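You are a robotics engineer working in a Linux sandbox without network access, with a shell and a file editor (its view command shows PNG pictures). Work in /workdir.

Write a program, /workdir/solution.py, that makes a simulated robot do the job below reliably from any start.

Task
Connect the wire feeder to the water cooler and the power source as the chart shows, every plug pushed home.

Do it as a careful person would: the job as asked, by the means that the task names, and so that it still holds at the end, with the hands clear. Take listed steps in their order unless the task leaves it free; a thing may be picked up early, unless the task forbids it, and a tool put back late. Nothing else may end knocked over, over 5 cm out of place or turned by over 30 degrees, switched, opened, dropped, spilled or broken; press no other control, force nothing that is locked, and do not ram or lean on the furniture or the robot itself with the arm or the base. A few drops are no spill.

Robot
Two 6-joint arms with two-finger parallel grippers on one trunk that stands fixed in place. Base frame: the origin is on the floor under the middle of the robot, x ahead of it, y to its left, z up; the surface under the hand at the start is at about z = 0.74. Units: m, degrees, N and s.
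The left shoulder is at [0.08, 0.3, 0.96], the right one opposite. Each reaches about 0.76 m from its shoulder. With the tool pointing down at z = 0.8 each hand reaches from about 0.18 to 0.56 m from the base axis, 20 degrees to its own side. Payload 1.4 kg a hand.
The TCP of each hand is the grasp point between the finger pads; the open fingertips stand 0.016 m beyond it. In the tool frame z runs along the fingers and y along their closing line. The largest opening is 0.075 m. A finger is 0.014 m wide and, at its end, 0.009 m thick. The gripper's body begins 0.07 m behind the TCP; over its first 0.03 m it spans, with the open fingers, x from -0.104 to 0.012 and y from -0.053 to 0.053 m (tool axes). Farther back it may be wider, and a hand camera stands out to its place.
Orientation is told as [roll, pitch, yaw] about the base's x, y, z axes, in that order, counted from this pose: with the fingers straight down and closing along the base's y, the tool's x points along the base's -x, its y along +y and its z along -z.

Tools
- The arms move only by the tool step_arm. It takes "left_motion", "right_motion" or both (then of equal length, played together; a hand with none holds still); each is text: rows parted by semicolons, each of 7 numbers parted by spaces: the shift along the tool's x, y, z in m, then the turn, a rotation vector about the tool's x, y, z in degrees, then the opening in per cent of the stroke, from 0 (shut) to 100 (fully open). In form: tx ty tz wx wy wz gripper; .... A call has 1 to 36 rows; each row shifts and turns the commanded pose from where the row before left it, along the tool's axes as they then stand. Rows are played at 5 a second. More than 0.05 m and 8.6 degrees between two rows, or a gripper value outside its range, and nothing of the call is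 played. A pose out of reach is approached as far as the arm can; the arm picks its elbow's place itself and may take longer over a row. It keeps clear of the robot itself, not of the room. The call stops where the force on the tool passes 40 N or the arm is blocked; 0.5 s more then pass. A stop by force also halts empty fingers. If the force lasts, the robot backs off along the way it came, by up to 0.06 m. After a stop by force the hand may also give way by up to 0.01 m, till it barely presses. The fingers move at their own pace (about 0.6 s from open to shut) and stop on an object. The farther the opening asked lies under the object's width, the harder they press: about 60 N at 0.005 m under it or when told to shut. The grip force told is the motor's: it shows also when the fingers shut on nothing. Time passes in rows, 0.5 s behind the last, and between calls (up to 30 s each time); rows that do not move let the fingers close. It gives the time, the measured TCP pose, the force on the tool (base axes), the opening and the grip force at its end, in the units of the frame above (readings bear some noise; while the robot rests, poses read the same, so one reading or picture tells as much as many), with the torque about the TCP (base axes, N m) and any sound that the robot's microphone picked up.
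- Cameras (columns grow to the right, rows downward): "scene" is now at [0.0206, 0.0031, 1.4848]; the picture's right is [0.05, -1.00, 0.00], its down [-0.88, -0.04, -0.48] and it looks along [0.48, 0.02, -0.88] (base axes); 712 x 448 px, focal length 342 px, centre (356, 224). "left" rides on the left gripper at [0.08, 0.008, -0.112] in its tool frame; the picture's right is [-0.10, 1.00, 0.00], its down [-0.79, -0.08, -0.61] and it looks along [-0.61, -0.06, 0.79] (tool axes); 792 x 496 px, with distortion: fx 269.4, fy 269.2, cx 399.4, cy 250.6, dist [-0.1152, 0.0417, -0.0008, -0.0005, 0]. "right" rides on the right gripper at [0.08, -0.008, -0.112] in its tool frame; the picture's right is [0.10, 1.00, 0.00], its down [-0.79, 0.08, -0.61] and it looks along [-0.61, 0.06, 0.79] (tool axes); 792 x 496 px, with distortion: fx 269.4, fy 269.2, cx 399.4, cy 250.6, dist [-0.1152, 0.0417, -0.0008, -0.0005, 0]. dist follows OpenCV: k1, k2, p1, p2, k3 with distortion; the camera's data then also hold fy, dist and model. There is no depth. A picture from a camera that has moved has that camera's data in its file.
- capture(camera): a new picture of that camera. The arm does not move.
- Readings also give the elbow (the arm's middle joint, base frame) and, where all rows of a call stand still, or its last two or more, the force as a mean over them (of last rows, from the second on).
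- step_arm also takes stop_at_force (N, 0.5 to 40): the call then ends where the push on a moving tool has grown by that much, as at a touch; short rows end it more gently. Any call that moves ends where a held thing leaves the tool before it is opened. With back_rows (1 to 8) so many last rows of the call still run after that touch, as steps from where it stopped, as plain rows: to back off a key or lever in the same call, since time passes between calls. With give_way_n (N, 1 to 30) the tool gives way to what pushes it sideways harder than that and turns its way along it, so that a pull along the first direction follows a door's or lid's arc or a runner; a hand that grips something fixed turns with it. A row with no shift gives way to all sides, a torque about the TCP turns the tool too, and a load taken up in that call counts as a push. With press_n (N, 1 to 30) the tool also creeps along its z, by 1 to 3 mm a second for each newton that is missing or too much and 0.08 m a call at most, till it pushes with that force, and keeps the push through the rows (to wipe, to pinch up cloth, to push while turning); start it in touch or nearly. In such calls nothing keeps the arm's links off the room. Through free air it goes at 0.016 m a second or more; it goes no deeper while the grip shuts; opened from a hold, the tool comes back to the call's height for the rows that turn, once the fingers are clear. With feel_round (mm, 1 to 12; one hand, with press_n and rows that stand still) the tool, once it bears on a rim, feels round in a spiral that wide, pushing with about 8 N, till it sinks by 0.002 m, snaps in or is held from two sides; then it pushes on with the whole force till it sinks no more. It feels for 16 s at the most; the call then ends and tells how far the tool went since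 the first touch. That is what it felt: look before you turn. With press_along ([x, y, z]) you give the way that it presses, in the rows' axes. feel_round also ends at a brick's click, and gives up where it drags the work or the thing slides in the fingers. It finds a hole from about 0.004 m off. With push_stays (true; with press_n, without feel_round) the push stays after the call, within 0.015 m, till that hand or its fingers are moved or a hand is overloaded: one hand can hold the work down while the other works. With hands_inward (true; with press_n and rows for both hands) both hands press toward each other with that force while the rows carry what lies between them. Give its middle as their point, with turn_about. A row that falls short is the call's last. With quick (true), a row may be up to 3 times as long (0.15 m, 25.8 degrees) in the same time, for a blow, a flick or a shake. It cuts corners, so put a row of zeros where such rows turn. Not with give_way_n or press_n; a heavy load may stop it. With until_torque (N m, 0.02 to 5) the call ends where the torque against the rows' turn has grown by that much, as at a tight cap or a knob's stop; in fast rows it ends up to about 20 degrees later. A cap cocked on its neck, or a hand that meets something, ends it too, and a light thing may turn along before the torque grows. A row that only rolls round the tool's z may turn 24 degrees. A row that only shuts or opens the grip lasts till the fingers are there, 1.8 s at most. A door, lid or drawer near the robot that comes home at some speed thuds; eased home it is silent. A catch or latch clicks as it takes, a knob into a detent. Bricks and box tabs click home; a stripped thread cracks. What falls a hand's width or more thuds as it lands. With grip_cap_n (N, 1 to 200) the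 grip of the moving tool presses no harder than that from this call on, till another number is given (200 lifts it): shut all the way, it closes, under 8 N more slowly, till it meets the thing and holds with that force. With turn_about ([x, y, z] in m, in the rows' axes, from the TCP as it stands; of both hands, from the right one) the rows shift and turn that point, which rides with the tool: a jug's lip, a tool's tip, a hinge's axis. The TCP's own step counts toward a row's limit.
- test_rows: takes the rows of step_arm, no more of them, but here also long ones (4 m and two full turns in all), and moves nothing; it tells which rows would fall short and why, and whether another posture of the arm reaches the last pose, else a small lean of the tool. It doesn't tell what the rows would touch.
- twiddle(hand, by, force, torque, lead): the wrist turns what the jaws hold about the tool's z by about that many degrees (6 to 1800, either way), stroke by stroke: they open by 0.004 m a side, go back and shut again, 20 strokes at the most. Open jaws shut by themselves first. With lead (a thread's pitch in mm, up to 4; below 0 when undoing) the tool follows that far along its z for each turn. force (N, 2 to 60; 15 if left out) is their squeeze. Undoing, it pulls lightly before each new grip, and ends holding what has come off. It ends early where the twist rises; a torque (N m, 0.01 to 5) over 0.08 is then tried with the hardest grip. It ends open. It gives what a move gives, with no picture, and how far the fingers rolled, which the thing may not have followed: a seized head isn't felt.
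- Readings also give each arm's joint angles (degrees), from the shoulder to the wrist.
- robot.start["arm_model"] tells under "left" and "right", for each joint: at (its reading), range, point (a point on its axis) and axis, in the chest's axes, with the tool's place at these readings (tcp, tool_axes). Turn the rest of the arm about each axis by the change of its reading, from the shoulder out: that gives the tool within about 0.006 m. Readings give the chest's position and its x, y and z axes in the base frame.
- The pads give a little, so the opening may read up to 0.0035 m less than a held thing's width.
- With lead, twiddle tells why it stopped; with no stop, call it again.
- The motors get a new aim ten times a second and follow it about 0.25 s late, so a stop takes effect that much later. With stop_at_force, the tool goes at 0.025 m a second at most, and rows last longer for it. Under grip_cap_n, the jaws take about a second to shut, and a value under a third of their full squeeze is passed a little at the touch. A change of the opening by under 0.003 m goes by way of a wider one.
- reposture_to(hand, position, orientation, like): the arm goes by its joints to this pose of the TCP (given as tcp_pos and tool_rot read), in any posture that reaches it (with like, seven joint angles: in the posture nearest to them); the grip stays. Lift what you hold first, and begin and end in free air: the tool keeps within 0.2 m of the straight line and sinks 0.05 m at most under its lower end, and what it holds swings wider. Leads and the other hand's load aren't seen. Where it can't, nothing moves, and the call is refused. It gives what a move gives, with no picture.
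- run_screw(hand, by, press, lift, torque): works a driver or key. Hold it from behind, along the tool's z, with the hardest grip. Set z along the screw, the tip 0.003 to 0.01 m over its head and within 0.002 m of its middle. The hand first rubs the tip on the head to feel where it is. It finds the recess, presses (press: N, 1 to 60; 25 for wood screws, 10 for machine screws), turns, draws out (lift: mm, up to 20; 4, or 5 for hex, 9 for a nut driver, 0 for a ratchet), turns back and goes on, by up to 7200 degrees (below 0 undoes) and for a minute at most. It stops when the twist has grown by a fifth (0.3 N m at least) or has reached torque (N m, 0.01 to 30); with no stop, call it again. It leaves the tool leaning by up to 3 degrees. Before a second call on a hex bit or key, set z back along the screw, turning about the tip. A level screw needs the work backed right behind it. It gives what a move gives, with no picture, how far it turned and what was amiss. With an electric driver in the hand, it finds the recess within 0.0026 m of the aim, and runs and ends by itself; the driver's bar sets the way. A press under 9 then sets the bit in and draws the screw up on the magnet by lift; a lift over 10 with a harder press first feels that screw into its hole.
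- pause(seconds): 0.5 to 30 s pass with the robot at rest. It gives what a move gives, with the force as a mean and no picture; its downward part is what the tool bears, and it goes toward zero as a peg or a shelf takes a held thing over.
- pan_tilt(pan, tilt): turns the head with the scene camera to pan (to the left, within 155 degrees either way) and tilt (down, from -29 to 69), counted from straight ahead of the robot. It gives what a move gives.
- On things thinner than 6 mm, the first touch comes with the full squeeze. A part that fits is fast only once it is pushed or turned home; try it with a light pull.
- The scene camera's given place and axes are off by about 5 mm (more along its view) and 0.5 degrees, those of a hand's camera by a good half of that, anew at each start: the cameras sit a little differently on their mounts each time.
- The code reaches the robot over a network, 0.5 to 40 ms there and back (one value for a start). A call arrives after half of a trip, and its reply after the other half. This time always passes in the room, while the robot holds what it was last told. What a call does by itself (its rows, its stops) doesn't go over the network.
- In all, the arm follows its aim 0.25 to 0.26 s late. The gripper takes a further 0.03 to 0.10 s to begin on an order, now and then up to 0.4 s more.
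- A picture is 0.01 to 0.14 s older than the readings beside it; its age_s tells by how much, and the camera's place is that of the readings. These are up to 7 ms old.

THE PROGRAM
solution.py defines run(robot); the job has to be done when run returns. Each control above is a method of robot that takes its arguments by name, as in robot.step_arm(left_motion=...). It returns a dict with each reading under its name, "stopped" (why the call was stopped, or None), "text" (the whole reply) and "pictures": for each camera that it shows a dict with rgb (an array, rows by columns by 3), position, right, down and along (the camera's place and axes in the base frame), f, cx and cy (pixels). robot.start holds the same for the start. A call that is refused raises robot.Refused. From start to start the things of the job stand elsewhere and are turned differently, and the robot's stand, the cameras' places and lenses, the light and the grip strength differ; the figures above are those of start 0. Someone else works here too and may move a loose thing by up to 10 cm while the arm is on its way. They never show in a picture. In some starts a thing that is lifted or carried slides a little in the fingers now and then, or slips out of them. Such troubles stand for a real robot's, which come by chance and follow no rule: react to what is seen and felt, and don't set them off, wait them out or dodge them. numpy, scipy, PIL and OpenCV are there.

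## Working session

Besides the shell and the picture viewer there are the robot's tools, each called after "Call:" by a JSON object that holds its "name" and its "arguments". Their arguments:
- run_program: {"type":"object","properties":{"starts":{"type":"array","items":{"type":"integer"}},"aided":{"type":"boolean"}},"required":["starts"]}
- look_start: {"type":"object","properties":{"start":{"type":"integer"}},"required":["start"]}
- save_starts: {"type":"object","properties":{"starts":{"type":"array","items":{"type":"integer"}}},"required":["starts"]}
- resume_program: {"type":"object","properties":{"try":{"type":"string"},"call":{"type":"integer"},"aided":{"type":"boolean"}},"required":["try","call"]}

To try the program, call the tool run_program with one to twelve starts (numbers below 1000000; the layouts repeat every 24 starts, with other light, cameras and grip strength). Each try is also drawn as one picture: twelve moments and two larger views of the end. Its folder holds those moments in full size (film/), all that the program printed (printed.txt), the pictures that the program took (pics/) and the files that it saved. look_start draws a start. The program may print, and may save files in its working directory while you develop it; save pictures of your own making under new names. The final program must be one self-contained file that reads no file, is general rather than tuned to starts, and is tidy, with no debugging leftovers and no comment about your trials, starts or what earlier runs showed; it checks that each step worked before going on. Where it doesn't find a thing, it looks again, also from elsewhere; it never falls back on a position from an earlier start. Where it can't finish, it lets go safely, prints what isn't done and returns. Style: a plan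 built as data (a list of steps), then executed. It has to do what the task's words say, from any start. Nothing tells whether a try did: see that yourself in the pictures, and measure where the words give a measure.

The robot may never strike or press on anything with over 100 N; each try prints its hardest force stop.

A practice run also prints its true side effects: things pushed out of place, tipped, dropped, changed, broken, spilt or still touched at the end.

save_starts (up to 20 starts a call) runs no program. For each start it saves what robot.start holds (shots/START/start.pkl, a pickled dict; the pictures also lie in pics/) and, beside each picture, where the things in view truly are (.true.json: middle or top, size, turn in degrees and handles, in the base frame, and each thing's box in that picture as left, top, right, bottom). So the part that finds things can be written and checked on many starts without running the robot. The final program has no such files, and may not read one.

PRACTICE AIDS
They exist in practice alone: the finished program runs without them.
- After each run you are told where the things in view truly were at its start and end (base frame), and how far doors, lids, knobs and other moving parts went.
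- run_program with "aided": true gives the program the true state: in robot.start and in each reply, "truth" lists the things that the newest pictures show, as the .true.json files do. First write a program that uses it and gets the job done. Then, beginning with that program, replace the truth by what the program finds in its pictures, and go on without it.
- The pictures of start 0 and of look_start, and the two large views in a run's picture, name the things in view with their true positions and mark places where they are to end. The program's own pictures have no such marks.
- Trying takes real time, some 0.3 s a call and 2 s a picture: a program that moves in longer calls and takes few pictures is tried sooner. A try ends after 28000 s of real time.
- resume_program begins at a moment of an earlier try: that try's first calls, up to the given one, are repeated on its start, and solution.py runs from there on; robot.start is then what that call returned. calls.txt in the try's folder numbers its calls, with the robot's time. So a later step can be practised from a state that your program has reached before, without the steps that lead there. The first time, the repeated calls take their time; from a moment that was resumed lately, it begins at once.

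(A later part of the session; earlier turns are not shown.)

```bash
cd /workdir; cat src/p6_holds.py
```

```text
# ------------------------------------------------------------------------------ choosing holds

ENOUGH_ROOM = 0.002
PLENTY_OF_ROOM = 0.014
RESTING_BEND = 0.085
STIFF_END = 0.04  # so much of a cable goes straight on from where it is held
ABOUT_TURN = level(0, 0, 0, np.pi)


def grasp(spine, radius, lean, roll):
    """The tool that holds a lying lead there, with a fingertip on the bench, and the tool lifted from there."""
    axes = tool_axes(spine.heading, lean, roll)
    upward = (spin(2, spine.heading) @ spin(0, roll))[..., 2]
    height = 0.003 * np.abs(axes[..., 2, 0]) + (radius + 0.003) * np.abs(axes[..., 2, 1]) - 0.017 * axes[..., 2, 2]
    tool = Pose(spine.at + ((TABLE + height - spine.at[..., 2]) / upward[..., 2])[..., None] * upward, axes)
    return tool, tool.moved(0.065 * upward - 0.012 * spine.ahead)


def open_for(radius):
    return 2 * radius + 0.013


@dataclass
class Hold:
    """A way to hold one end of a lead: by its plug, ready for a socket, or just so as to move it.

    The spine is the pose on the lying lead between the fingers, so far behind the plug's tip, with x toward it. The hand
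    faces the same way unless it is flipped. The cable is what there is of it between the hold and the lead's other plug.
    An end that is only to be laid aside is for no machine, and has the courses of other leads to shun, with their weights.
    """
    side: str
    colour: str
    machine: str
    sighting: Sighting
    spine: Pose
    behind: float
    radius: float
    flip: float
    lean: float
    roll: float
    cable: float
    merit: float
    ready: bool = False
    plug: Pose = None
    width: float = 0.0
    shunned: list = None

    @property
    def lead(self):
        return LEADS[self.colour]

    def tools_at(self, spine, roll=None):
        return grasp(spine @ level(0, 0, 0, self.flip), self.radius, self.lean, self.roll if roll is None else roll)

    @property
    def in_hand(self):
        """The spine in the tool's frame."""
        spine = level(0, 0, TABLE + self.radius, 0)
        return self.tools_at(spine, 0.0)[0].inverse() @ spine

    def outlet(self, spine):
        """Where the cable sets out toward the lead's other end."""
        return spine @ level(min(self.behind - self.lead.length, 0), 0, 0, np.pi)

    @property
    def load(self):
        tip = self.in_hand.points([(min(self.behind, 0.12), 0, 0)])
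        return np.vstack([self.outlet(self.in_hand).points([(STIFF_END, 0, 0)]), tip])


@dataclass
class Place:
    """Where an end is laid down, and where the other hand goes meanwhile if it has the other end."""
    spine: Pose
    roll: float
    merit: float
    trailing: dict = field(default_factory=dict)


def other_machine(colour, machine):
    return next(name for name, _ in CHART[colour] if name != machine)


def own_side(colour, machine):
    """Which of a lead's two sockets, the left or the right, is the one in this machine."""
    order = list(MACHINES)
    return "left" if order.index(machine) < order.index(other_machine(colour, machine)) else "right"


def tether_length(cable):
    return cable - 2 * STIFF_END - 0.02


def resting_curve(calibration, colour, machine, length):
    """The pose, so far along the cable, of a lead that sits in this machine and bends round toward its other one."""
    way = SIDES[own_side(colour, machine)]
    angle = min(length / RESTING_BEND, np.pi / 2)
    aside = length + RESTING_BEND * (1 - np.cos(angle) - angle)
    return socket_outlet(calibration, colour, machine) @ level(RESTING_BEND * np.sin(angle), way * aside, 0, way * angle)


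def station(calibration, side):
    """Where a plug's tip is best laid for the arm on that side: out at the end of the row of machines, pointing away."""
    feeder = calibration.panel("feeder")
    if side == "left":
        return feeder @ level(-0.22, (feeder.inverse() @ calibration.panel("cooler")).at[1] + WALL - 0.03, 0, np.pi / 2)
    return feeder @ level(-0.19, -0.5, 0, -np.pi / 2)


def off_the_bench(calibration, points):
    """How far points lie outside the free strip between the machines and the bench's edge."""
    feeder = calibration.panel("feeder")
    end = (feeder.inverse() @ calibration.panel("cooler")).at[1] + WALL - 0.02
    return Box(feeder, (-0.24, -0.62, -1), (-0.07, end, 1)).distance(points).clip(0)


def nominal_plug(lead):
    """Where a plug lies in the tool's frame when it is held ready."""
    tool, _ = grasp(level(0, 0, TABLE + lead.radius, 0), lead.radius, lead.lean, 0.0)
    return tool.inverse() @ level(lead.hold_at, 0, TABLE + lead.radius, 0)


def room_to_grasp(room, tools, radius):
    opening = open_for(np.max(radius))
    return np.minimum(np.minimum(*(room.clearance_at(tool, opening) for tool in tools)), PLENTY_OF_ROOM)


def crowding(room, bench, lead, spine, radius, tool):
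    """How much other leads are in the way of a hand that comes down on this one, counted as a loss of room."""
    beside = grid((-0.006, 0.002, 0.01), (-0.012, -0.006, 0.006, 0.012))
    beside = beside + np.asarray(radius)[..., None, None] * np.sign(beside) * [0, 1]
    camera = tool @ level(*GRIPPER_BALLS[-1, :3], 0)
    under_camera = bench.clutter(lead, Pose(camera.at, spine.axes), grid((-0.012, 0, 0.012), (-0.016, -0.008, 0, 0.008, 0.016)))
    return (0.018 * bench.clutter(lead, spine, beside) + 0.005 * under_camera * (camera.at[..., 2] < TABLE + 0.045)
            + 0.5 * (0.005 - room.gap_to_loops(tool, hand_balls(0.03))).clip(0, 0.05))


def plug_crowding(bench, lead, plug):
    """The same for other leads that a plug rests on or against."""
    return 0.012 * bench.clutter(lead, plug, grid(-lead.length * np.linspace(0, 1.2, 7), np.linspace(-1, 1, 5) * (lead.radius + 0.003)))


def plugging_pose(room, lead, socket, held):
    """The socket, rolled about its axis so that the hand has most room, and how much that is."""
    rolls = np.arange(-50, 51, 5) * DEG
    mouths = socket @ Pose(np.zeros(3), spin(0, rolls))
    gap = np.min([room.clearance_at(mouths.moved(depth * socket.ahead) @ held.inverse(), opening)
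                  for depth, opening in ((lead.pin, open_for(lead.radius)), (-0.04, 2 * lead.radius))], 0)
    gap[overstretched(room.calibration.joints(room.side, mouths.moved(0.04 * socket.ahead) @ held.inverse()))] = -1
    best = np.argmax(np.minimum(gap, 0.008) - 0.005 * np.abs(rolls))
    return mouths[best], gap[best]


def ready_holds(room, colour, machine, sighting):
    """The holds from which a plug can be pushed into a socket."""
    lead = LEADS[colour]
    rolls = np.arange(-30, 31, 7.5) * DEG
    spine = sighting.plug @ level(-lead.hold_at, 0, 0, 0)
    tools = grasp(spine, lead.radius, lead.lean, rolls)
    gap = room_to_grasp(room, tools, lead.radius)
    merit = (gap - 0.012 * np.abs(rolls) - plug_crowding(sighting.bench, lead, sighting.plug)
             - crowding(room, sighting.bench, lead, spine, lead.radius, tools[0]))
    return [Hold(room.side, colour, machine, sighting, spine, lead.hold_at, lead.radius, 0.0, lead.lean, rolls[i],
                 CABLE_LENGTH, merit[i], ready=True) for i in np.flatnonzero(gap > ENOUGH_ROOM)]


def moving_holds(room, colour, machine, sighting, tie):
    """The holds for laying a lead's end elsewhere. The tie is where its other end is held, if it is."""
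    lead = LEADS[colour]
    body_end = max(part[1] for part in lead.parts if part[2] * MM > 0.9 * lead.radius) * MM
    on_body = sighting.behind < body_end - 0.004
    usable = np.flatnonzero(sighting.shown & (on_body | (sighting.behind > lead.length + 0.015)))
    usable = np.r_[usable[:10], usable[10:24:2]]
    index, flip, lean, roll = grid(usable, (0, np.pi), np.arange(-20, 41, 20) * DEG, np.arange(-30, 31, 15) * DEG).T
    index = index.astype(int)
    spine, behind = sighting.spine[index], sighting.behind[index]
    radius = np.where(on_body, lead.radius, lead.cable_radius)[index]
    cable = CABLE_LENGTH - (behind - lead.length).clip(0)
    if tie is not None and sighting.match == 0:
        cable = np.minimum(cable, np.linalg.norm(spine.at - tie.at, axis=1) + 0.02)
    tools = grasp(spine @ level(0, 0, 0, flip), radius, lean, roll)
    gap = room_to_grasp(room, tools, radius)
    merit = (gap - 0.014 * np.abs(roll) - 0.002 * np.abs(lean) - 0.05 * behind - 0.1 * (behind - 0.14).clip(0) - 0.01
             - crowding(room, sighting.bench, lead, spine, radius, tools[0]))
    return [Hold(room.side, colour, machine, sighting, spine[i], behind[i], radius[i], flip[i], lean[i], roll[i],
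                 cable[i], merit[i]) for i in np.flatnonzero(gap > ENOUGH_ROOM)]


def room_to_hover(room, hold, tools):
    """What there is of room for a hand that holds an end over the bench, as a merit."""
    tips = tools.points(hold.load)[:, 1]
    gap = np.min([room.clearance_at(tools, 2 * hold.radius)] + [box.distance(tips) - 0.01 for box in room.firm], 0)
    balls = np.vstack([hand_balls(2 * hold.radius), np.column_stack([hold.load, [0.01, 0.01]])])
    return np.where(gap > 0.008, np.minimum(gap, 0.02), -1) + np.minimum(room.gap_to_loops(tools, balls), 0.01)


def room_to_lay(room, hold, spines, roll):
    """What there is of room on the bench for the hand and the end that it lays down, as a merit."""
    tools = hold.tools_at(spines, roll)
    gap = room_to_grasp(room, tools, hold.radius)
    tips = spines @ level(min(hold.behind, 0.2), 0, 0, 0)
    return (np.where(gap > ENOUGH_ROOM, gap / 2, -1) - crowding(room, hold.sighting.bench, hold.lead, spines, hold.radius, tools[0]) / 2
            - (0.02 - np.min([box.distance(tips.at) for box in room.firm], 0)).clip(0) - plug_crowding(hold.sighting.bench, hold.lead, tips))


def dipped(spines, dip):
    return spines @ Pose(np.zeros(3), spin(1, dip))


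def trailing_pose(hold, partner, spines, height, bend):
    """The partner's tool when the cable runs to it from an end that is laid down, with a gentle bend toward the machines.

    A sharply bent cable would spring straight when that end is let go, and might throw it off the bench.
    """
    bend = bend * SIDES[own_side(hold.colour, hold.machine)]
    span = tether_length(hold.cable + partner.cable - CABLE_LENGTH) * (1 - bend ** 2 / 20) - 0.008
    run = level(STIFF_END, 0, height, bend / 3) @ level(np.sqrt((span ** 2 - height ** 2).clip(0)), 0, 0, bend * 2 / 3)
    return hold.outlet(spines) @ run @ level(STIFF_END, 0, 0, np.pi) @ partner.outlet(partner.in_hand).inverse()


def place_to_regrasp(hold, rooms, takers, anchor, partner):
    """Where to lay a held end so that one of the takers can then hold its plug ready.

    That is near its station or, if the lead's other plug sits in its socket (the anchor), near its resting curve.
    """
    lead, room, bench = hold.lead, rooms[hold.side], hold.sighting.bench
    calibration = room.calibration
    wanted = station(calibration, own_side(hold.colour, hold.machine)) @ level(-hold.behind, 0, 0, 0)
    if anchor:
        wanted = resting_curve(calibration, hold.colour, other_machine(hold.colour, hold.machine), hold.cable - 0.02)
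    dx, dy, swing = grid(np.arange(-0.3, 0.081, 0.02), np.arange(-0.16, 0.161, 0.02), np.arange(-6, 7) * (5 if partner else 10) * DEG).T
    spines = wanted @ level(dx, dy, TABLE + hold.radius - wanted.at[2], swing)
    plugs = spines @ level(min(hold.behind, 0.2), 0, 0, 0)
    grips = plugs @ level(-lead.hold_at, 0, 0, 0)
    roll, ease = room.least_turn((0, -20, 20), lambda roll: hold.tools_at(spines, roll)[0])
    merit = (-(0.015 if partner else 0.06) * np.abs(dx) - 0.04 * np.abs(dy) - 0.012 * np.abs(swing) + ease
             - 0.4 * (off_the_bench(calibration, plugs.at) + off_the_bench(calibration, spines.at))
             - 0.3 * (0.03 - np.linalg.norm(spines.at - hold.spine.at, axis=1)).clip(0)
             - 0.3 * (0.04 - room.across_to_loops(grips, np.arange(-0.14, 0, 0.04))).clip(0)
             - 0.6 * (0.035 - room.across_to_loops(grips, np.arange(-0.02, 0.061, 0.02))).clip(0))
    if anchor:
        ties = [outlet.points([(STIFF_END, 0, 0)])[..., 0, :] for outlet in (hold.outlet(spines), anchor)]
        merit -= np.linalg.norm(ties[0] - ties[1], axis=-1) > tether_length(hold.cable)
    if partner:
        height = RANDOM.choice([0.065, 0.065, 0.1, 0.14], len(merit))
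        bend, ease = rooms[partner.side].least_turn((0, 20, 35, 50), lambda bend: trailing_pose(hold, partner, spines, height, bend))
        merit += ease - 0.05 * (height - 0.065)
    keep = np.argsort(0.012 * RANDOM.uniform(size=len(merit)) - merit)[:600]
    spines, plugs, grips, roll = spines[keep], plugs[keep], grips[keep], roll[keep]
    tools = grasp(grips, lead.radius, lead.lean, 0.0)
    merit = (merit[keep] + room_to_lay(room, hold, spines, roll) - crowding(room, bench, lead, grips, lead.radius, tools[0])
             + np.max([room_to_grasp(rooms[side], tools, lead.radius).clip(-0.03) for side in takers], 0)
             - 0.02 * bench.clutter(lead, plugs, grid(np.arange(-0.16, 0.01, 0.02), np.arange(-0.03, 0.031, 0.006))))
    trailing = {partner.side: trailing_pose(hold, partner, spines, height[keep], bend[keep])} if partner else {}
    for side, tools in trailing.items():
        merit += room_to_hover(rooms[side], partner, tools) - 0.03
    best = np.argmax(merit)
    return Place(spines[best], roll[best], merit[best], {side: tools[best] for side, tools in trailing.items()})


def place_aside(hold, room):
    """Where to lay a held end so that its lead lies in the open, off the other leads. It swings round a point on its cable."""
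    sighting, calibration = hold.sighting, room.calibration
    first = min(np.searchsorted(sighting.behind, hold.behind + 0.28), len(sighting.behind) - 1)
    pivot = sighting.spine.at[first]
    chord = (hold.spine.at - pivot)[:2]
    pull, swing = grid(np.arange(0, 0.21, 0.025), np.arange(-40, 41, 2) * DEG).T
    reach = np.linalg.norm(chord) + pull
    spines = level(*pivot[:2], TABLE + hold.radius, np.arctan2(chord[1], chord[0]) + swing) @ level(reach, 0, 0, 0)
    tips = spines @ level(hold.behind, 0, 0, 0)
    swung = pivot + np.linspace(0, 1, 50)[:, None] * (tips.at - pivot)[:, None]
    left_lying = sighting.behind[first:] < CABLE_LENGTH + 2 * hold.lead.length - pull[:, None]
    lane = (calibration.panel("feeder").inverse() @ tips).at[:, 0]
    roll, ease = room.least_turn((0, -20, 20), lambda roll: hold.tools_at(spines, roll)[0])
    merit = (ease + room_to_lay(room, hold, spines, roll) - 0.01 * np.abs(swing) - 0.03 * pull
             - 0.03 * np.abs(lane + 0.17) - 0.4 * off_the_bench(calibration, tips.at)
             - 0.5 * (0.04 - np.linalg.norm(spines.at - hold.spine.at, axis=1)).clip(0))
    for course, weight in hold.shunned:
        still = np.where(left_lying, distances(sighting.spine.at[first:, :2], course[:, :2]).min(1), 1).min(1)
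        merit -= weight * ramp(np.minimum(distances(swung[..., :2], course[::2, :2]).min((1, 2)), still), 0.025, 0.003) ** 2
    best = np.argmax(merit)
    return Place(spines[best], roll[best], merit[best])


def shortfall(room, hold):
    """By how much a hand with this hold falls short of carrying its end along the bench, from the middle to the station."""
    way, feeder = SIDES[hold.side], room.calibration.panel("feeder")
    back, aside, heading, dip = grid((0.14, 0.2), np.arange(-0.1, 0.58, 0.02), np.array([75, 90, 105]) * DEG, np.array([-20, 0, 20]) * DEG).T
    tools = dipped(feeder @ level(-back, way * aside, 0.02, way * heading), dip) @ hold.in_hand.inverse()
    tips = aside[room.clearance_at(tools, 2 * hold.radius) > 0.008] + hold.behind
    farthest = way * (feeder.inverse() @ station(room.calibration, hold.side)).at[1]
    return max(tips.min(initial=0.5) - 0.06, 0) + max(farthest - tips.max(initial=0), 0)


def hovering_pose(room, hold, merit_of, dips=(0,)):
    """The tool pose over the bench, clear of everything, whose spine has the highest merit; or None."""
    calibration = room.calibration
    back, left, height, heading, dip = grid(np.arange(0.1, 0.29, 0.02), np.arange(-0.66, 0.61, 0.02), (0.07, 0.1, 0.13, 0.16),
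                                            np.arange(-120, 121, 10) * DEG, dips).T
    spines = dipped(calibration.panel("feeder") @ level(-back, left, TABLE + height - SOCKET_ROW, heading), dip)
    merit = merit_of(spines) - 0.1 * height - 0.005 * np.abs(dip) - 0.2 * off_the_bench(calibration, spines.at)
    keep = np.argsort(-merit)[:12000]
    keep = keep[room.reaches(spines[keep] @ hold.in_hand.inverse())][:1000]
    tools = spines[keep] @ hold.in_hand.inverse()
    merit = merit[keep] + room_to_hover(room, hold, tools)
    return tools[np.argmax(merit)] if merit.max(initial=-1) > -0.5 else None


def following_pose(room, hold, outlet, cable):
    """Where a hand can hold its end at ease while so much cable runs to it from an outlet; or None."""
    def merit_of(spines):
        own = hold.outlet(spines)
        chord = own.at - outlet.at
        leaving, arriving = ((heading - np.arctan2(chord[:, 1], chord[:, 0]) + np.pi) % (2 * np.pi) - np.pi
                             for heading in (outlet.heading, spines.heading))
        at_ease = 0.95 * cable * (1 - (2 * leaving ** 2 - leaving * arriving + 2 * arriving ** 2) / 30)
        stretch = np.linalg.norm(chord + STIFF_END * (own.ahead - outlet.ahead), axis=1) - tether_length(cable)
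        return (-0.3 * np.abs(np.linalg.norm(chord, axis=1) - at_ease) - (stretch > -0.005)
                - 0.012 * (leaving ** 2 + leaving * arriving + arriving ** 2))

    return hovering_pose(room, hold, merit_of)


def drawing_pose(room, hold, shunned):
    """Where a hand holds its end so that the lead is drawn out straight toward its station, away from some places; or None."""
    wanted = station(room.calibration, hold.side) @ level(-hold.behind, 0, 0, 0)

    def merit_of(spines):
        local = wanted.inverse() @ spines
        merit = -0.2 * np.abs(local.at[:, 0] - 0.02) - 0.05 * np.abs(local.at[:, 1]) - 0.01 * np.abs(local.heading)
        return merit - sum(0.03 * (np.linalg.norm((spines.at - place)[:, :2], axis=1) < 0.05) for place in shunned)

    return hovering_pose(room, hold, merit_of, (0, -20 * DEG))
```

```bash
cd /workdir; cat src/p1_model.py
```

```text
"""Connect the wire feeder to the water cooler and the power source as the chart shows.

The job is a list of steps (see make_plan), one for each plug. Lengths are in metres and angles in
radians. The arms' readings are some degrees off, so every picture of the machines' front panels
also refines a calibration, and all planning is done in the calibrated frame.
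"""
from contextlib import suppress
from dataclasses import dataclass, field, replace

import cv2
import numpy as np
from scipy.sparse.csgraph import dijkstra
from scipy.spatial.transform import Rotation

MM = 1e-3
DEG = np.pi / 180
UP = np.array([0.0, 0.0, 1.0])

# ------------------------------------------------------------------------------ the things

TABLE = 0.74
SOCKET_ROW = TABLE + 0.055
WALL = 0.32  # from the middle of the cooler to the bench's left end

# The chart: each lead joins two sockets, which are ringed in its colour.
CHART = {
    "blue": (("feeder", "IN"), ("cooler", "OUT")),
    "red": (("feeder", "OUT"), ("cooler", "IN")),
    "green": (("feeder", "GAS"), ("power", "GAS")),
    "grey": (("feeder", "CTRL"), ("power", "CTRL")),
    "black": (("feeder", "PLUS"), ("power", "PLUS")),
}


@dataclass
class Design:
    """A machine. Places on its front panel are in mm: to the right of its middle, and above its
    lower row of sockets."""
    width: float
    depth: float
    top: float
    paint: str
    sockets: dict
    screws: tuple
    band: tuple
    prints: tuple = ()
    knobs: tuple = ()


MACHINES = {
    "cooler": Design(0.17, 0.24, 0.94, "blue", {"blue": (-40, 0), "red": (40, 0)},
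                     screws=(72, -33, 99.5), band=(-78, 78, 111, 137),
                     prints=tuple((-56, 56, v - 2.3, v + 2.3) for v in (56, 65, 74.2, 83.3, 92.3))),
    "feeder": Design(0.29, 0.27, 0.94, "",
                     {"blue": (-110, 0), "red": (-55, 60), "green": (0, 0), "grey": (55, 60),
                      "black": (110, 0)},
                     screws=(131, -33, 99), band=(-136.5, 136.5, 110, 136.5)),
    "power": Design(0.20, 0.30, 0.96, "red", {"green": (-62, 0), "grey": (0, 60), "black": (62, 0)},
                    screws=(86, -33, 118), band=(-92, 92, 127.7, 155),
                    prints=((-75.6, -31.4, 95.3, 116.4),), knobs=((56, 103),)),
}
RING_RADIUS = 19.3 * MM


@dataclass
class Lead:
    """A lead and how its plugs are held. The parts of a plug run from its tip backward, each as
    (start, end, radius at the start, radius at the end, look) in mm; the last is the cable."""
    parts: tuple
    radius: float
    pin: float
    hold_at: float
    lean: float

    @property
    def length(self):
        return self.parts[-1][0] * MM

    @property
    def cable_radius(self):
        return self.parts[-1][2] * MM

    @property
    def look(self):
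        return self.parts[-1][4]


def hose(colour):
    return Lead(((0, 14, 3.5, 3.5, "brass"), (14, 23, 8.3, 8.3, "brass"), (23, 56, 9, 9, colour),
                 (56, 68, 4.5, 4.5, colour)), 9 * MM, 14 * MM, 53 * MM, 47 * DEG)


LEADS = {
    "blue": hose("blue"),
    "red": hose("red"),
    "green": hose("green"),
    "grey": Lead(((0, 14, 8.5, 8.5, "neutral"), (14, 46, 11.7, 11.7, "light"), (46, 62, 8.5, 6, "dark"),
                  (62, 74, 4.5, 4.5, "light")), 12 * MM, 14 * MM, 50 * MM, 48.5 * DEG),
    "black": Lead(((0, 20, 6, 6, "brass"), (20, 64, 12.5, 12.5, "dark"), (64, 82, 9.7, 6.5, "dark"),
                   (82, 94, 5, 5, "dark")), 13 * MM, 20 * MM, 62 * MM, 46 * DEG),
}
CABLE_LENGTH = 0.444

# ------------------------------------------------------------------------------ geometry


def unit(v):
    return v / np.linalg.norm(v, axis=-1, keepdims=True)


def spin(axis, angle):
    """Rotation matrices about one coordinate axis."""
    angle = np.asarray(angle, float)
    i, j = (axis + 1) % 3, (axis + 2) % 3
    m = np.zeros(angle.shape + (3, 3))
    m[..., axis, axis] = 1
    m[..., i, i] = m[..., j, j] = np.cos(angle)
    m[..., j, i] = np.sin(angle)
    m[..., i, j] = -np.sin(angle)
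    return m


def turn(vector):
    return Rotation.from_rotvec(vector).as_matrix()


def turn_vector(matrix):
    return Rotation.from_matrix(matrix).as_rotvec()


def apply(axes, v):
    return (axes @ np.asarray(v, float)[..., None])[..., 0]


def grid(*ranges):
    """All combinations of the given values, one to a row."""
    return np.stack(np.meshgrid(*ranges, indexing="ij"), -1).reshape(-1, len(ranges))


@dataclass
class Pose:
    """A place and three axes (the matrix's columns), or an array of them."""
    at: np.ndarray
    axes: np.ndarray

    def __post_init__(self):
        if self.at.shape != self.axes.shape[:-1]:
            shape = np.broadcast_shapes(self.at.shape, self.axes.shape[:-1])
            self.at, self.axes = np.broadcast_to(self.at, shape), np.broadcast_to(self.axes, shape + (3,))

    def __matmul__(self, other):
        return Pose(self.at + apply(self.axes, other.at), self.axes @ other.axes)

    def __getitem__(self, index):
        return Pose(self.at[index], self.axes[index])

    def inverse(self):
        back = np.swapaxes(self.axes, -1, -2)
        return Pose(-apply(back, self.at), back)

    def points(self, local):
        return self.at[..., None, :] + np.asarray(local, float) @ np.swapaxes(self.axes, -1, -2)

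    def moved(self, shift):
        return Pose(self.at + shift, self.axes)

    def nudged(self, twist):
        """Shifted and turned by six numbers in its own axes."""
        return self @ Pose(np.asarray(twist, float)[..., :3], turn(np.asarray(twist, float)[..., 3:]))

    def toward(self, other, share):
        share = np.asarray(share, float)[..., None]
        return Pose(self.at + share * (other.at - self.at),
                    self.axes @ turn(share * turn_vector(self.axes.T @ other.axes)))

    @property
    def ahead(self):
        return self.axes[..., 0]

    @property
    def heading(self):
        return np.arctan2(self.axes[..., 1, 0], self.axes[..., 0, 0])


def distances(points, others):
    """From each point to each of the others."""
    squares = np.square(points).sum(-1)[..., None] + np.square(others).sum(-1) - 2 * points @ others.T
    return np.sqrt(squares.clip(0))


def level(x, y, z, heading):
    x, y, z, heading = np.broadcast_arrays(x, y, z, heading)
    return Pose(np.stack([x, y, z], -1).astype(float), spin(2, heading))


def on_panel(places):
    """Panel places (mm) in the panel's frame, whose x points into the machine."""
    places = np.asarray(places, float) * MM
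    return np.stack([0 * places[..., 0], -places[..., 0], places[..., 1]], -1)


def tool_axes(heading, lean, roll=0.0):
    """Fingers down, leaning toward the heading and rolled about it; the jaws close across it."""
    return spin(2, heading) @ spin(0, roll) @ spin(1, np.pi - np.asarray(lean, float))


@dataclass
class Box:
    pose: Pose
    low: tuple
    high: tuple

    def distance(self, points):
        middle, half = np.add(self.high, self.low) / 2, np.subtract(self.high, self.low) / 2
        out = np.abs((points - self.pose.at) @ self.pose.axes - middle) - half
        return np.linalg.norm(np.maximum(out, 0), axis=-1) + np.minimum(out.max(-1), 0)

    def hit_by(self, origin, rays):
        """How far each ray goes before it enters the box (infinite if it misses)."""
        origin = (origin - self.pose.at) @ self.pose.axes
        rays = rays @ self.pose.axes + 1e-9
        a, b = (self.low - origin) / rays, (self.high - origin) / rays
        enter, leave = np.minimum(a, b).max(-1), np.maximum(a, b).min(-1)
        return np.where((enter < leave) & (enter > 0), enter, np.inf)


# ------------------------------------------------------------------------------ the robot

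SIDES = {"left": 1, "right": -1}
STROKE = 0.075
UPPER_ARM, FOREARM, FOREARM_BEND, WRIST_LINK = 0.26405, 0.25224, 13.76 * DEG, 0.0741
WRIST_TO_TCP = np.array([0.0441, 0.0, 0.1662])
JOINT_RANGE = np.array([[-140, 140], [-88, 118], [21, 175], [-88, 88], [2, 178], [-118, 118]]) * DEG
JOINT_STIFFNESS = np.array([400, 400, 400, 20, 20, 20])
BASE = level(0, 0, 0, 0)
TRUNK = (Box(BASE, (-0.09, -0.44, 0.805), (0.16, 0.44, 0.862)),
         Box(BASE, (-0.12, -0.12, 0.0), (0.10, 0.12, 0.81)),
         Box(BASE, (-0.12, -0.05, 0.86), (0.03, 0.05, 1.40)))
SHOULDERS = tuple(Box(level(0.06, 0.3 * way, 0.86, 0), (-0.05, -0.05, 0), (0.06, 0.05, 0.1)) for way in (-1, 1))

# Balls (x, y, z, radius in mm, tool frame) that fill one finger, from its pad, and the gripper.
FINGER_BALLS = MM * np.array([
    (0, 4, 11, 7), (-2, 7, -10, 9), (-22, 6, -10, 8), (-4, 12, -36, 12), (-28, 12, -36, 12),
    (-50, 8, -34, 9), (-1, 17, -56, 9), (-45, 17, -56, 9), (-70, 8, -47, 8), (-93, 5, -56, 8),
    (-93, 18, -56, 8)])
GRIPPER_BALLS = MM * np.array(
    [(x, y, -74, 11) for x in (-6, -35, -64, -92) for y in (-43, -15, 15, 43)]
    + [(-88, 0, -92, 16), (-44, 0, -105, 30), (-44, 0, -140, 30), (-44, 0, -175, 30),
       (20, 0, -118, 8), (50, 0, -118, 8), (85, 0, -118, 16)])
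WRIST_BALLS = MM * np.array(
    [(x, 22 * np.cos(a), 22 * np.sin(a), 16) for x in (-60, -88) for a in np.arange(6) * np.pi / 3]
    + [(-45, 0, -40, 22), (0, -15, -74, 36), (0, 15, -74, 36)])


def skeleton(side, q):
    """The shoulder, the forearm's frame at the elbow, the wrist's frame and the tool."""
    q1, q2, q3, q4, q5, q6 = np.moveaxis(np.asarray(q, float), -1, 0)
    plane = spin(2, -q1)
    shoulder = np.array([0.06, 0.3 * SIDES[side], 0.96]) + 0.02 * plane[..., 0]
    elbow = Pose(shoulder + UPPER_ARM * (plane @ spin(1, q2))[..., 2], plane @ spin(1, q2 + q3))
    wrist_axes = plane @ spin(1, q2 + q3 + q4)
    wrist = Pose(elbow.at + FOREARM * (plane @ spin(1, q2 + q3 - FOREARM_BEND))[..., 2]
                 + WRIST_LINK * wrist_axes[..., 2], wrist_axes)
    axes = wrist_axes @ spin(0, np.pi / 2 - q5) @ spin(2, -q6)
    return shoulder, elbow, wrist, Pose(wrist.at + axes @ WRIST_TO_TCP, axes)


def forward(side, q):
    return skeleton(side, q)[-1]


def backward(side, tool):
    """The joint angles for a tool pose, elbow up. Where it is too far away, the elbow is stretched beyond its range."""
    wrist = tool.at - tool.axes @ WRIST_TO_TCP - [0.06, 0.3 * SIDES[side], 0.96]
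    azimuth = np.arctan2(wrist[..., 1], wrist[..., 0])
    m = spin(2, -azimuth) @ tool.axes
    pitch = np.arctan2(m[..., 0, 2], m[..., 2, 2]) % (2 * np.pi)
    out = np.hypot(wrist[..., 0], wrist[..., 1]) - 0.02 - WRIST_LINK * np.sin(pitch)
    up = wrist[..., 2] - WRIST_LINK * np.cos(pitch)
    bend = np.arccos(np.clip((out ** 2 + up ** 2 - UPPER_ARM ** 2 - FOREARM ** 2) / (2 * UPPER_ARM * FOREARM), -1, 1))
    q2 = np.arctan2(out, up) - np.arctan2(FOREARM * np.sin(bend), UPPER_ARM + FOREARM * np.cos(bend))
    q3 = bend + FOREARM_BEND
    return np.stack([-azimuth, q2, q3, pitch - q2 - q3, np.pi / 2 + np.arcsin(np.clip(m[..., 1, 2], -1, 1)),
                     -np.arctan2(m[..., 1, 0], m[..., 1, 1])], -1)


def overstretched(q):
    return q[..., 2] < FOREARM_BEND + 1e-6


def hand_balls(opening):
    finger = FINGER_BALLS + [0, opening / 2, 0, 0]
    return np.vstack([finger, finger * [1, -1, 1, 1], GRIPPER_BALLS])


def arm_balls(side, q, opening):
    """Centres and radii of balls that fill an arm: the hand's first, the upper arm's last."""
    shoulder, elbow, wrist, tool = skeleton(side, q)
    hand = hand_balls(opening)
    forearm = [(-0.06, 0, z) for z in (0.2, 0.15, 0.1, 0.05)] + [(-0.02, 0, 0)]
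    upper = shoulder[..., None, :] + np.array([[0.8], [0.6], [0.4], [0.2]]) * (elbow.at - shoulder)[..., None, :]
    centres = [tool.points(hand[:, :3]), wrist.points(WRIST_BALLS[:, :3]), elbow.points(forearm), upper]
    radii = [hand[:, 3], WRIST_BALLS[:, 3], [0.035, 0.035, 0.038, 0.055, 0.068], [0.04] * 4]
    return np.concatenate(centres, -2), np.concatenate(radii)
```

```bash
cd /workdir; cat src/p4_leads.py; cat dev/harness.py; cat dev/stub.py dev/build.py
```

```text
# ------------------------------------------------------------------------------ plugs and cables

SPINE_STEP = 0.012
PLUG_MATCH = 0.25


def parts_met(lead, plugs, origin, rays):
    """For each plug pose (at its tip, x ahead) and each ray, the part that it meets first, or -1."""
    start = apply(np.swapaxes(plugs.axes, -1, -2), origin - plugs.at).astype(np.float32)
    ox, oy, oz = start.T[..., None]
    dx, dy, dz = np.moveaxis((np.swapaxes(plugs.axes, -1, -2) @ rays.T).astype(np.float32), 1, 0)
    square = dy * dy + dz * dz
    closest = -(oy * dy + oz * dz) / square
    miss = (oy * dz - oz * dy) ** 2 / square
    nearest, met = np.full(dx.shape, np.inf, np.float32), np.full(dx.shape, -1)
    for index, (front, back, first, last, _) in enumerate(lead.parts):
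        half = np.sqrt(np.maximum((((first + last) / 2 * MM) ** 2 - miss) / square, 0))
        a, b = (-front * MM - ox) / dx, (-back * MM - ox) / dx
        enter = np.maximum(closest - half, np.minimum(a, b))
        hit = (enter < np.minimum(closest + half, np.maximum(a, b))) & (enter < nearest)
        nearest, met = np.where(hit, enter, nearest), np.where(hit, index, met)
    return met


def fit_plug(view, evidence, lead, pose_at, spread, firmness=0.0):
    """Fits a plug's shape, posed by pose_at(x), to the picture. Returns its pose and a match from -1 to 1."""
    guess = pose_at(np.zeros((1, len(spread))))[0]
    room = lead.radius + 2 * spread[1] + 0.002
    uv, _ = view.project(guess.points(grid((-lead.length - 0.016, 0.008), (-room, room), (-room, room))))
    near = np.zeros(view.robot.shape, np.uint8)
    fill_hull(near, uv)
    rows, columns = np.nonzero(near)
    if len(rows) < 20:
        return guess, 0.0
    pick = RANDOM.integers(len(rows), size=2500)
    uv = np.column_stack([columns[pick], rows[pick]]) + RANDOM.uniform(-0.5, 0.5, (len(pick), 2))
    rays = view.rays_at(uv)
    gains = np.array([sample(evidence[part[4]], uv) for part in lead.parts] + [np.zeros(len(uv))])
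    area = max(1, (parts_met(lead, guess[None], view.pose.at, rays) >= 0).sum())

    def match(x):
        met = parts_met(lead, pose_at(x), view.pose.at, rays)
        return 2 * gains[met, np.arange(len(uv))].sum(1) / area

    best, _ = climb(lambda x: match(x) - firmness * np.square(x / spread).sum(1), np.zeros(len(spread)), spread,
                    rounds=8, keep=5, brood=14)
    return pose_at(best[None])[0], float(match(best[None])[0])


def plug_probes(lead):
    """(behind the tip, to the side, toward the camera, weight) of test points on and round a plug, by look."""
    probes = {part[4]: [] for part in lead.parts}
    for front, back, first, last, look in lead.parts:
        radius, body = (first + last) / 2 * MM, first * MM > 0.9 * lead.radius and look == lead.look
        for behind in np.linspace(front + 3, back - 3, 4 if body else 2) * MM:
            probes[look].append((behind, 0, radius, 1 if body else 1.5))
            for way in (-1, 1):
                if body:
                    probes[look].append((behind, way * 0.65 * radius, 0.75 * radius, 1))
                    probes[look].append((behind, way * (radius + 0.004), 0, -0.5))
                elif look == lead.look or front == 0:
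                    probes[lead.look].append((behind, way * (radius + 0.005), 0, -0.5))
    probes[lead.look].append((-0.006, 0, 0, -1))
    return {look: np.array(points) for look, points in probes.items()}


@dataclass
class Sighting:
    """One end of a lead: poses along it from the plug's tip backward, and which of them were seen."""
    plug: Pose
    match: float
    spine: Pose
    behind: np.ndarray
    shown: np.ndarray
    bench: "Bench" = field(repr=False)

    @property
    def credit(self):
        """The match, less something where no cable shows right behind the plug."""
        return self.match - 0.3 * (1 - self.shown[self.behind > 0.085][:8].mean())

    @property
    def course(self):
        """Points close together from the plug's tip to where the cable no longer shows."""
        corners = np.vstack([self.plug.at, self.spine.at[:np.argmax(np.cumsum(self.shown - 0.4)) + 1]])
        return outline(corners, 0.003)[:, 0]


class Bench:
    """What one picture shows of the bench top."""

    def __init__(self, view, calibration, seated=()):
        self.view = view
        rays = view.rays(2)
        reach = (TABLE + 0.015 - view.pose.at[2]) / np.minimum(rays[..., 2], -1e-3)
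        cooler = calibration.panel("cooler")
        zones = Box(cooler, (-0.40, -0.98, -0.1), (-0.02, WALL, 0.1)), Box(cooler, (-0.1, -0.76, -0.1), (0.16, WALL, 0.1))
        hidden = np.all([zone.distance(view.pose.at + rays * reach[..., None]) > 0 for zone in zones], 0)
        for box in calibration.boxes(seated):
            hidden |= box.hit_by(view.pose.at, rays) < reach
        self.hidden = (view.enlarged(hidden) | view.robot) > 0
        self.evidence = view.evidence(self.hidden, 0.5)

    def shows(self, look, points):
        """From -1 to 1: whether these points have that look; 0 where they cannot be seen."""
        uv, inside = self.view.project(points)
        return 2 * sample(self.evidence[look], uv) * inside

    def spill(self, look, points):
        """From 0 to 1: whether that look, or one like it, goes on at these points beside a lead."""
        return sample(self.view.looks["neutral" if look in ("dark", "light") else look], self.view.project(points)[0])

    def spots(self, look, height, radius, count):
        """Places on the bench, the thickest patches of that look first."""
        rows, columns = np.nonzero(self.evidence[look] > 0.1)
        if len(rows) == 0:
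            return np.zeros((0, 3))
        pick = RANDOM.permutation(len(rows))[:20000]
        rays = self.view.rays_at(np.column_stack([columns[pick], rows[pick]]))
        points = self.view.pose.at + rays * ((height - self.view.pose.at[2]) / np.minimum(rays[:, 2:], -1e-3))
        points = points[np.unique(np.rint(points / 0.005), axis=0, return_index=True)[1]]
        ring = spin(2, np.arange(8) * np.pi / 4)[..., 0]
        inner, outer = (self.shows(look, points[:, None] + k * radius * ring).mean(1) for k in (0.7, 3))
        return points[np.argsort(0.6 * outer - inner)[:count]]

    def plugs(self, lead):
        """The plugs of this lead that lie in view, as (pose, match), the best first."""
        height, probes = TABLE + lead.radius, plug_probes(lead)
        middle = np.array([-next(part[0] + part[1] for part in lead.parts if part[4] == lead.look) / 2 * MM, 0, 0])

        def pose_at(x):
            return level(x[:, 0], x[:, 1], height, x[:, 2]) @ Pose(-middle, np.eye(3))

        def score(x):
            plugs = pose_at(x)
            aside = unit(np.cross(plugs.ahead, self.view.pose.at - plugs.at))
            frames = Pose(plugs.at, np.stack([-plugs.ahead, aside, np.cross(aside, plugs.ahead)], -1))
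            return sum(self.shows(look, frames.points(at[:, :3])) @ at[:, 3] for look, at in probes.items())

        spots = self.spots(lead.look, height, lead.radius, 300)
        starts = np.array([(x, y, heading) for x, y, _ in spots for heading in np.arange(20) * np.pi / 10])
        marks = score(starts) if len(starts) else np.zeros(0)
        found = []
        while len(found) < 3 and (marks > 0).any():
            close = np.linalg.norm(starts[:, :2] - starts[np.argmax(marks), :2], axis=1) < 0.03
            x, _ = climb(score, starts[close], [0.003, 0.003, 6 * DEG], rounds=5)
            marks[close | (np.linalg.norm(starts[:, :2] - x[:2], axis=1) < 0.03)] = -1
            plug, match = fit_plug(self.view, self.evidence, lead, lambda d: pose_at(x + d),
                                   np.array([0.002, 0.002, 3 * DEG]), 0.001)
            flanks = grid(-lead.length * np.array([0.1, 0.4, 0.7, 1]), np.array([-1, 1]) * (lead.radius + 0.01), [0])
            found.append((plug, match - self.spill(lead.look, plug.points(flanks)).mean()))
        found.sort(key=lambda plug: -plug[1])
        middles = [plug.points([middle])[0] for plug, _ in found]
        return [found[i] for i in range(len(found))
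                if all(np.linalg.norm(middles[i] - better) > 0.035 for better in middles[:i])]

    def trace(self, lead, start, length):
        """Follows a cable along the x of the start pose. Returns poses along it and how well each shows."""
        height, side = TABLE + lead.cable_radius, lead.cable_radius + 0.007
        paths = np.array([[[start.at[0], start.at[1], start.heading, 0, 0]]])
        marks = np.zeros(1)
        bends = np.arange(-4, 5) * 5 * DEG
        for _ in range(round(length / SPINE_STEP)):
            parent, bend = np.repeat(np.arange(len(paths)), len(bends)), np.tile(bends, len(paths))
            x, y, heading, last_bend, _ = paths[parent, -1].T
            heading = heading + bend
            step = level(x + SPINE_STEP * np.cos(heading), y + SPINE_STEP * np.sin(heading), height, heading)
            shown = self.shows(lead.look, step.points([(-0.006, 0, 0), (0, 0.002, 0), (0, -0.002, 0)])).mean(1)
            spill = self.spill(lead.look, step.points([(0, side, 0), (0, -side, 0)])).max(1)
            shown = np.where(shown > 0, shown * (1 - 0.9 * spill), np.maximum(shown, -0.5))
            marks = marks[parent] + shown - 2 * bend ** 2 - 2 * (bend - last_bend) ** 2
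            paths = np.concatenate([paths[parent], np.column_stack([step.at[:, :2], heading, bend, shown])[:, None]], 1)
            order = np.argsort(-marks)
            cells = np.rint(paths[order, -1, :3] / [0.003, 0.003, 8 * DEG])
            keep = order[np.sort(np.unique(cells, axis=0, return_index=True)[1])[:120]]
            paths, marks = paths[keep], marks[keep]
        x, y, heading, _, shown = paths[0, 1:].T
        return level(x, y, height, heading), shown

    def sighting(self, lead, plug, match):
        """A plug in view with the cable behind it."""
        rear = plug @ level(-lead.length, 0, 0, np.pi)
        cable, shown = self.trace(lead, rear, CABLE_LENGTH)
        on_plug = np.arange(lead.pin + 0.014, lead.length - 0.004, 0.008)
        spine = level(*np.vstack([plug.at - on_plug[:, None] * plug.ahead, cable.at]).T,
                      np.r_[np.full(len(on_plug), plug.heading), cable.heading + np.pi])
        behind = np.r_[on_plug, lead.length + SPINE_STEP * np.arange(1, len(shown) + 1)]
        return Sighting(plug, match, spine, behind, np.r_[np.ones(len(on_plug)), shown] > 0.3, self)

    def ends(self, lead):
        """The sightings of this lead's plugs, the most credible first."""
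        ends = [self.sighting(lead, plug, match) for plug, match in self.plugs(lead) if match > PLUG_MATCH]
        return sorted((end for end in ends if end.credit > PLUG_MATCH - 0.1), key=lambda end: -end.credit)

    def lies_on(self, upper, upper_course, lower, lower_course):
        """Whether one lead lies across another."""
        crossing = upper_course[distances(upper_course[:, :2], lower_course[:, :2]).min(1) < 0.004]
        return len(crossing) > 0 and (self.shows(upper.look, crossing) - self.shows(lower.look, crossing)).mean() > 0

    def lost_ends(self, lead):
        """Where a cable in view passes out of sight, each taken as an end with its plug just beyond."""
        spots = self.spots(lead.look, TABLE + lead.cable_radius, lead.cable_radius, 300)
        if len(spots) < 10:
            return []
        index, heading = grid(np.arange(len(spots)), np.arange(18) * np.pi / 18).T
        seeds = level(*spots[index.astype(int)].T, heading)
        shown = self.shows(lead.look, seeds.points(grid(np.arange(-0.03, 0.031, 0.006), (-0.011, 0, 0.011), [0])))
        seed = seeds[np.argmax(shown.reshape(len(index), -1, 3).mean(1) @ [-0.5, 1, -0.5])]
        ends = []
        for way in (0, np.pi):
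            cable, shown = self.trace(lead, seed @ level(0, 0, 0, way), CABLE_LENGTH)
            last = np.argmax(np.cumsum(shown - 0.15))
            end = self.sighting(lead, cable[last] @ level(lead.length + 0.01, 0, 0, 0), 0.0)
            end.shown &= end.behind > lead.length
            if end.shown.sum() > 6:
                ends.append(end)
        return ends

    def plug_near(self, lead, plug):
        """The plug that lies about where it is expected, and its match."""
        middle = level(lead.length / 2, 0, 0, 0)
        return fit_plug(self.view, self.evidence, lead, lambda x: plug @ middle.inverse() @ level(x[:, 0], x[:, 1], 0, x[:, 2]) @ middle,
                        np.array([0.006, 0.006, 4 * DEG]), 0.01)

    def cable_near(self, lead, pose):
        """The stretch of cable that lies nearest to where it is expected, and how well it shows."""
        along = np.linspace(-0.025, 0.025, 9)

        def pose_at(x):
            return pose @ level(0, x[:, 0], 0, x[:, 1])

        def score(x):
            stretch = pose_at(x)
            on = self.shows(lead.look, stretch.points(grid(along, np.array([-0.7, 0, 0.7]) * lead.cable_radius, [0])))
            beside = self.spill(lead.look, stretch.points(grid(along, np.array([-2, 2]) * lead.cable_radius, [0])))
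            return on.mean(1) - beside.mean(1) - 4 * np.abs(x[:, 0])

        x, shown = climb(score, grid(np.arange(-0.03, 0.031, 0.002), np.arange(-24, 25, 8) * DEG), [0.001, 3 * DEG], 4)
        return pose_at(x[None])[0], shown

    def clutter(self, lead, poses, places):
        """From 0 to 1: how much of other leads lies at these places (ahead, aside) about the poses."""
        points = poses.points(np.concatenate([places, np.zeros_like(places[..., :1])], -1))
        points[..., 2] = TABLE + 0.006
        looks = {other.look for other in LEADS.values()} - {lead.look}
        return np.minimum(3 * np.max([self.shows(look, points) for look in looks], 0).clip(0).mean(-1), 1)


"""dev harness: logs calls, snapshots the job; solution.py sets options and calls run"""
import sys,pickle,time,copy,functools,traceback,io,builtins
sys.path.insert(0,'/workdir/dev')
import sol; from sol import *
np.set_printoptions(precision=4,suppress=True,linewidth=200)
class Proxy:
    def __init__(s,robot,n=0):
        s.r=robot; s.start=robot.start; s.Refused=robot.Refused; s.n=n; s.log=[]; s.last=robot.start; s.truth=robot.start.get('truth')
    def __getattr__(s,name):
        if name.startswith('__'): raise AttributeError(name)
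        def call(**kw):
            r=getattr(s.r,name)(**kw); s.n+=1
            if 'time_s' in r: s.last=r
            if 'truth' in r and name=='capture': s.truth=r['truth']
            s.log.append((s.n,name,kw,{k:v for k,v in r.items() if k!='pictures'}))
            for l in r['text'].split('\n'):
                if l and not l.startswith(('left_','right_','time_s','chest','head','truth','left joints','right joints','picture','stops so')) and name!='capture': say('   |',l[:120])
            return r
        return call
P=None; LOG=[None]; FAIL=[]
def say(*a):
    if LOG[0] is None: LOG[0]=open('log.txt','w')
    print(f'[{P.n} {P.last["time_s"]:.0f}s]',*a,file=LOG[0],flush=True)
def told(*a): say('!!',*a); FAIL.append(a)
class Pk(pickle.Pickler):
    def persistent_id(s,o):
        if o is P: return 'robot'
        if isinstance(o,(Bench,View)): return 'none'
class Un(pickle.Unpickler):
    def persistent_load(s,i): return P if i=='robot' else None
def snap(job,tag,extra=None):
    with open(f'snap_{P.n:03d}_{tag}.pkl','wb') as f: Pk(f).dump((job,extra))
def load(f): return Un(open(f,'rb')).load()
def wrap(cls,name,before=None,after=None):
    f=getattr(cls,name)
    def g(self,*a,**k):
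        if before: before(self,*a,**k)
        r=f(self,*a,**k)
        if after: after(self,r,*a,**k)
        return r
    setattr(cls,name,g)
def tplug(colour,near):
    c=[t for t in (P.truth or []) if t['name']==colour+' plug' and 'centre' in t]
    return min(c,key=lambda t:np.linalg.norm(np.array(t['centre'])-near)) if c else None
def cmp(colour,plug):
    c=plug.at-plug.ahead*LEADS[colour].length/2; t=tplug(colour,c)
    return '' if t is None else "T(%.0f %.1f %.1f)"%tuple((np.array(t['centre'])-c)@plug.axes*1e3)+f" tilt {t['tilt']}"
def fr(p):
    q=JOB[0].calibration.panel('feeder').inverse()@p; return f'{-q.at[0]*100:.0f}/{q.at[1]*100:+.0f}@{q.heading/DEG:.0f}'
def hs(h): return f"{h.side[0].upper()}{'!' if h.ready else '~'}{h.machine[0] if h.machine else '*'+h.colour} {fr(h.spine)} s{h.behind*1e3:.0f}{' flip' if h.flip else ''} l{h.lean/DEG:.0f} r{h.roll/DEG:.0f} m{h.merit*1e3:.0f} match {h.sighting.match:.2f}"
def ts(side,tool):
    j=JOB[0]; p=tool@j.holds[side].in_hand; return f'{side[0].upper()} {fr(p)} h{(p.at[2]-TABLE)*100:.0f}'+(f' dip{-np.arcsin(p.ahead[2])/DEG:.0f}' if p.ahead[2]<-0.1 else '')
VERB=[0]
def hooks():
    sol.print=told
    wrap(Job,'choose_hold',after=lambda j,h,*a:h or say('nohold')); wrap(Job,'pick_up',before=lambda j,h:say('hold',hs(h),cmp(h.colour,h.sighting.plug)))
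    wrap(Job,'aim_again',after=lambda j,h,h0:(AIM.__setitem__(0,h),say('aimed' if h is not h0 else 'BLIND',np.round((h0.spine.inverse()@h.spine).at[:2]*1e3,1),f'{(h.spine.heading-h0.spine.heading)/DEG:.1f}',cmp(h.colour,h.spine@level(h.behind,0,0,0)) if h.ready else '')))
    def grip(b,r,side,o):
        if o==0:
            j=JOB[0]; h=AIM[0]; t=h.tools_at(h.spine)[0]; e=t.inverse()@j.tool(side); say('shut',b.opening[side],'F',b.force[side],'tool err',np.round((j.tool(side).at-t.at)@h.spine.axes*1e3,1),np.round(turn_vector(e.axes)/DEG,1))
    wrap(Body,'set_grip',after=grip)
    def lk(j,v,cam,*a,**k):
        if cam!='scene':
            d=j.drift[cam]; t=j.calibration.true_tool(cam,j.body.read[cam])
            if VERB[0]>1 or not v.anchored: say('look',cam,v.anchored,'drift',np.round(((d@t).at-t.at)*1e3,1),np.round(turn_vector(d.axes)/DEG,2),np.round(j.calibration.state[Calibration.SLOTS[cam]][:6]/DEG,1))
        elif not v.anchored: say('look scene',v.anchored)
        snap(j,'look',(cam,v.pose))
    wrap(Job,'look',after=lk)
    def ph(p):
        j=p.job; side,mouth,held=p.side,p.mouth,p.plug; h=j.holds[side]; snap(j,'push',(side,h.lead,mouth,held)); PUSH[:]=[side,mouth,held]; say('push',side[0].upper()+h.machine[0],'roll',round(np.arcsin(mouth.axes[2,1])/DEG),'held',np.round((nominal_plug(h.lead).inverse()@held).at*1e3,1),cmp(h.colour,j.tool(side)@held))
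    def done(*a):
        if TIPS: say('   tips',''.join(TIPS))
        PUSH.clear(); TIPS.clear()
    wrap(Push,'run',before=ph,after=done); wrap(Push,'find_rim',after=lambda p,r:TIPS.append(' rim %.1f'%(r*1e3))); wrap(Push,'drive',before=lambda p,r:TIPS.append(' [%.1f %.1f %.1f:'%((p.tip[0]-r)*1e3,*p.tip[1:]*1e3)),after=lambda p,d,r:TIPS.append(' =%.1f]'%(d*1e3)))
    def pl(b,r,paths,*a,**k):
        if PUSH and TIPS and TIPS[-1][-1] in ':)':
            side=PUSH[0]; TIPS.append('(%.1f %.1f %.1f %.0fN)'%(*((JOB[0].tool(side)@PUSH[2]).at-PUSH[1].at)@spin(2,PUSH[1].heading)*1e3,-b.force[side]@PUSH[1].ahead))
    wrap(Body,'play',after=pl)
    wrap(Job,'free_hands',before=done)
    def go(j,goals):
        if set(goals)&set(j.holds): say('carry',' '.join(ts(s,t) for s,t in goals.items()))
    wrap(Job,'go',before=go)
    wrap(Job,'put_down',before=lambda j,h:say('down',h.side[0].upper()))
    wrap(Job,'draw_straight',before=lambda j,h:say('draw',h.side[0].upper()))
    wrap(Job,'get_bearings',after=lambda j,r:say('arms',j.arms,'mounted',j.mounted))
    def cn(j,colour):
        if sum(c==colour for c,_ in j.seated)<2: say('==',colour,f'real {time.time()-T0:.0f}')
    def ch(j,colour):
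        snap(j,'step',colour)
        if time.time()-T0>LIMIT[0]: raise TimeoutError
    wrap(Job,'next_move',before=ch)
    def att(j,action,*a):
        def g(*a):
            try: action(*a)
            except ValueError: traceback.print_exc(file=LOG[0]); raise
        return oatt(j,g,*a)
    oatt=Job.attempt; Job.attempt=att
    wrap(Job,'connect',before=cn); wrap(Job,'lay_out',before=cn)
    wrap(Job,'__init__',after=lambda j,*a:JOB.__setitem__(0,j))
AIM=[None]
JOB=[None];TIPS=[];PUSH=[];T0=time.time();LIMIT=[1e9]
def start(robot,resume=None,verbose=0):
    global P
    VERB[0]=verbose; hooks()
    P=Proxy(robot,int(resume.split('snap_')[1].split('_')[0]) if resume else 0)
    if resume: JOB[0],extra=load(resume); return JOB[0],extra
    return None,None
def judge(job):
    P.capture(camera='scene'); out=[]
    for colour,lead in LEADS.items():
        for m,_ in CHART[colour]:
            s=job.calibration.socket(m,colour); c=s.at+s.ahead*(lead.pin-lead.length/2); t=tplug(colour,c)
            e=None if t is None else (np.array(t['centre'])-c)@s.axes*1e3
            ok=e is not None and np.abs(e).max()<5; say('end',colour,m,(colour,m) in job.seated,None if e is None else e.round(1))
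            if not ok or (colour,m) not in job.seated: out.append(colour+'/'+m[0])
    return out
def run(robot,verbose=1,limit=1200):
    LIMIT[0]=limit; start(robot,None,verbose)
    try: sol.run(P)
    except TimeoutError: print('TIMEOUT')
    except Exception: traceback.print_exc(file=LOG[0]); print(traceback.format_exc()[-400:])
    finally:
        miss=judge(JOB[0]) if P.truth else '?'; print('seated',len(JOB[0].seated),'missing',miss,'setbacks',len(FAIL),f'real {time.time()-T0:.0f} cpu {time.process_time():.0f}'); finish()
def finish(): pickle.dump(P.log,open('log.pkl','wb'))
import sys; sys.path.insert(0,'/workdir/dev')
import harness
def run(robot): harness.run(robot,1,3000)
import glob,sys
src=''.join(open(f).read() for f in sorted(glob.glob('/workdir/src/p*.py'))).rstrip('\n')+'\n'
open('/workdir/dev/sol.py','w').write(src)
if 'final' in sys.argv: open('/workdir/solution.py','w').write(src)
```

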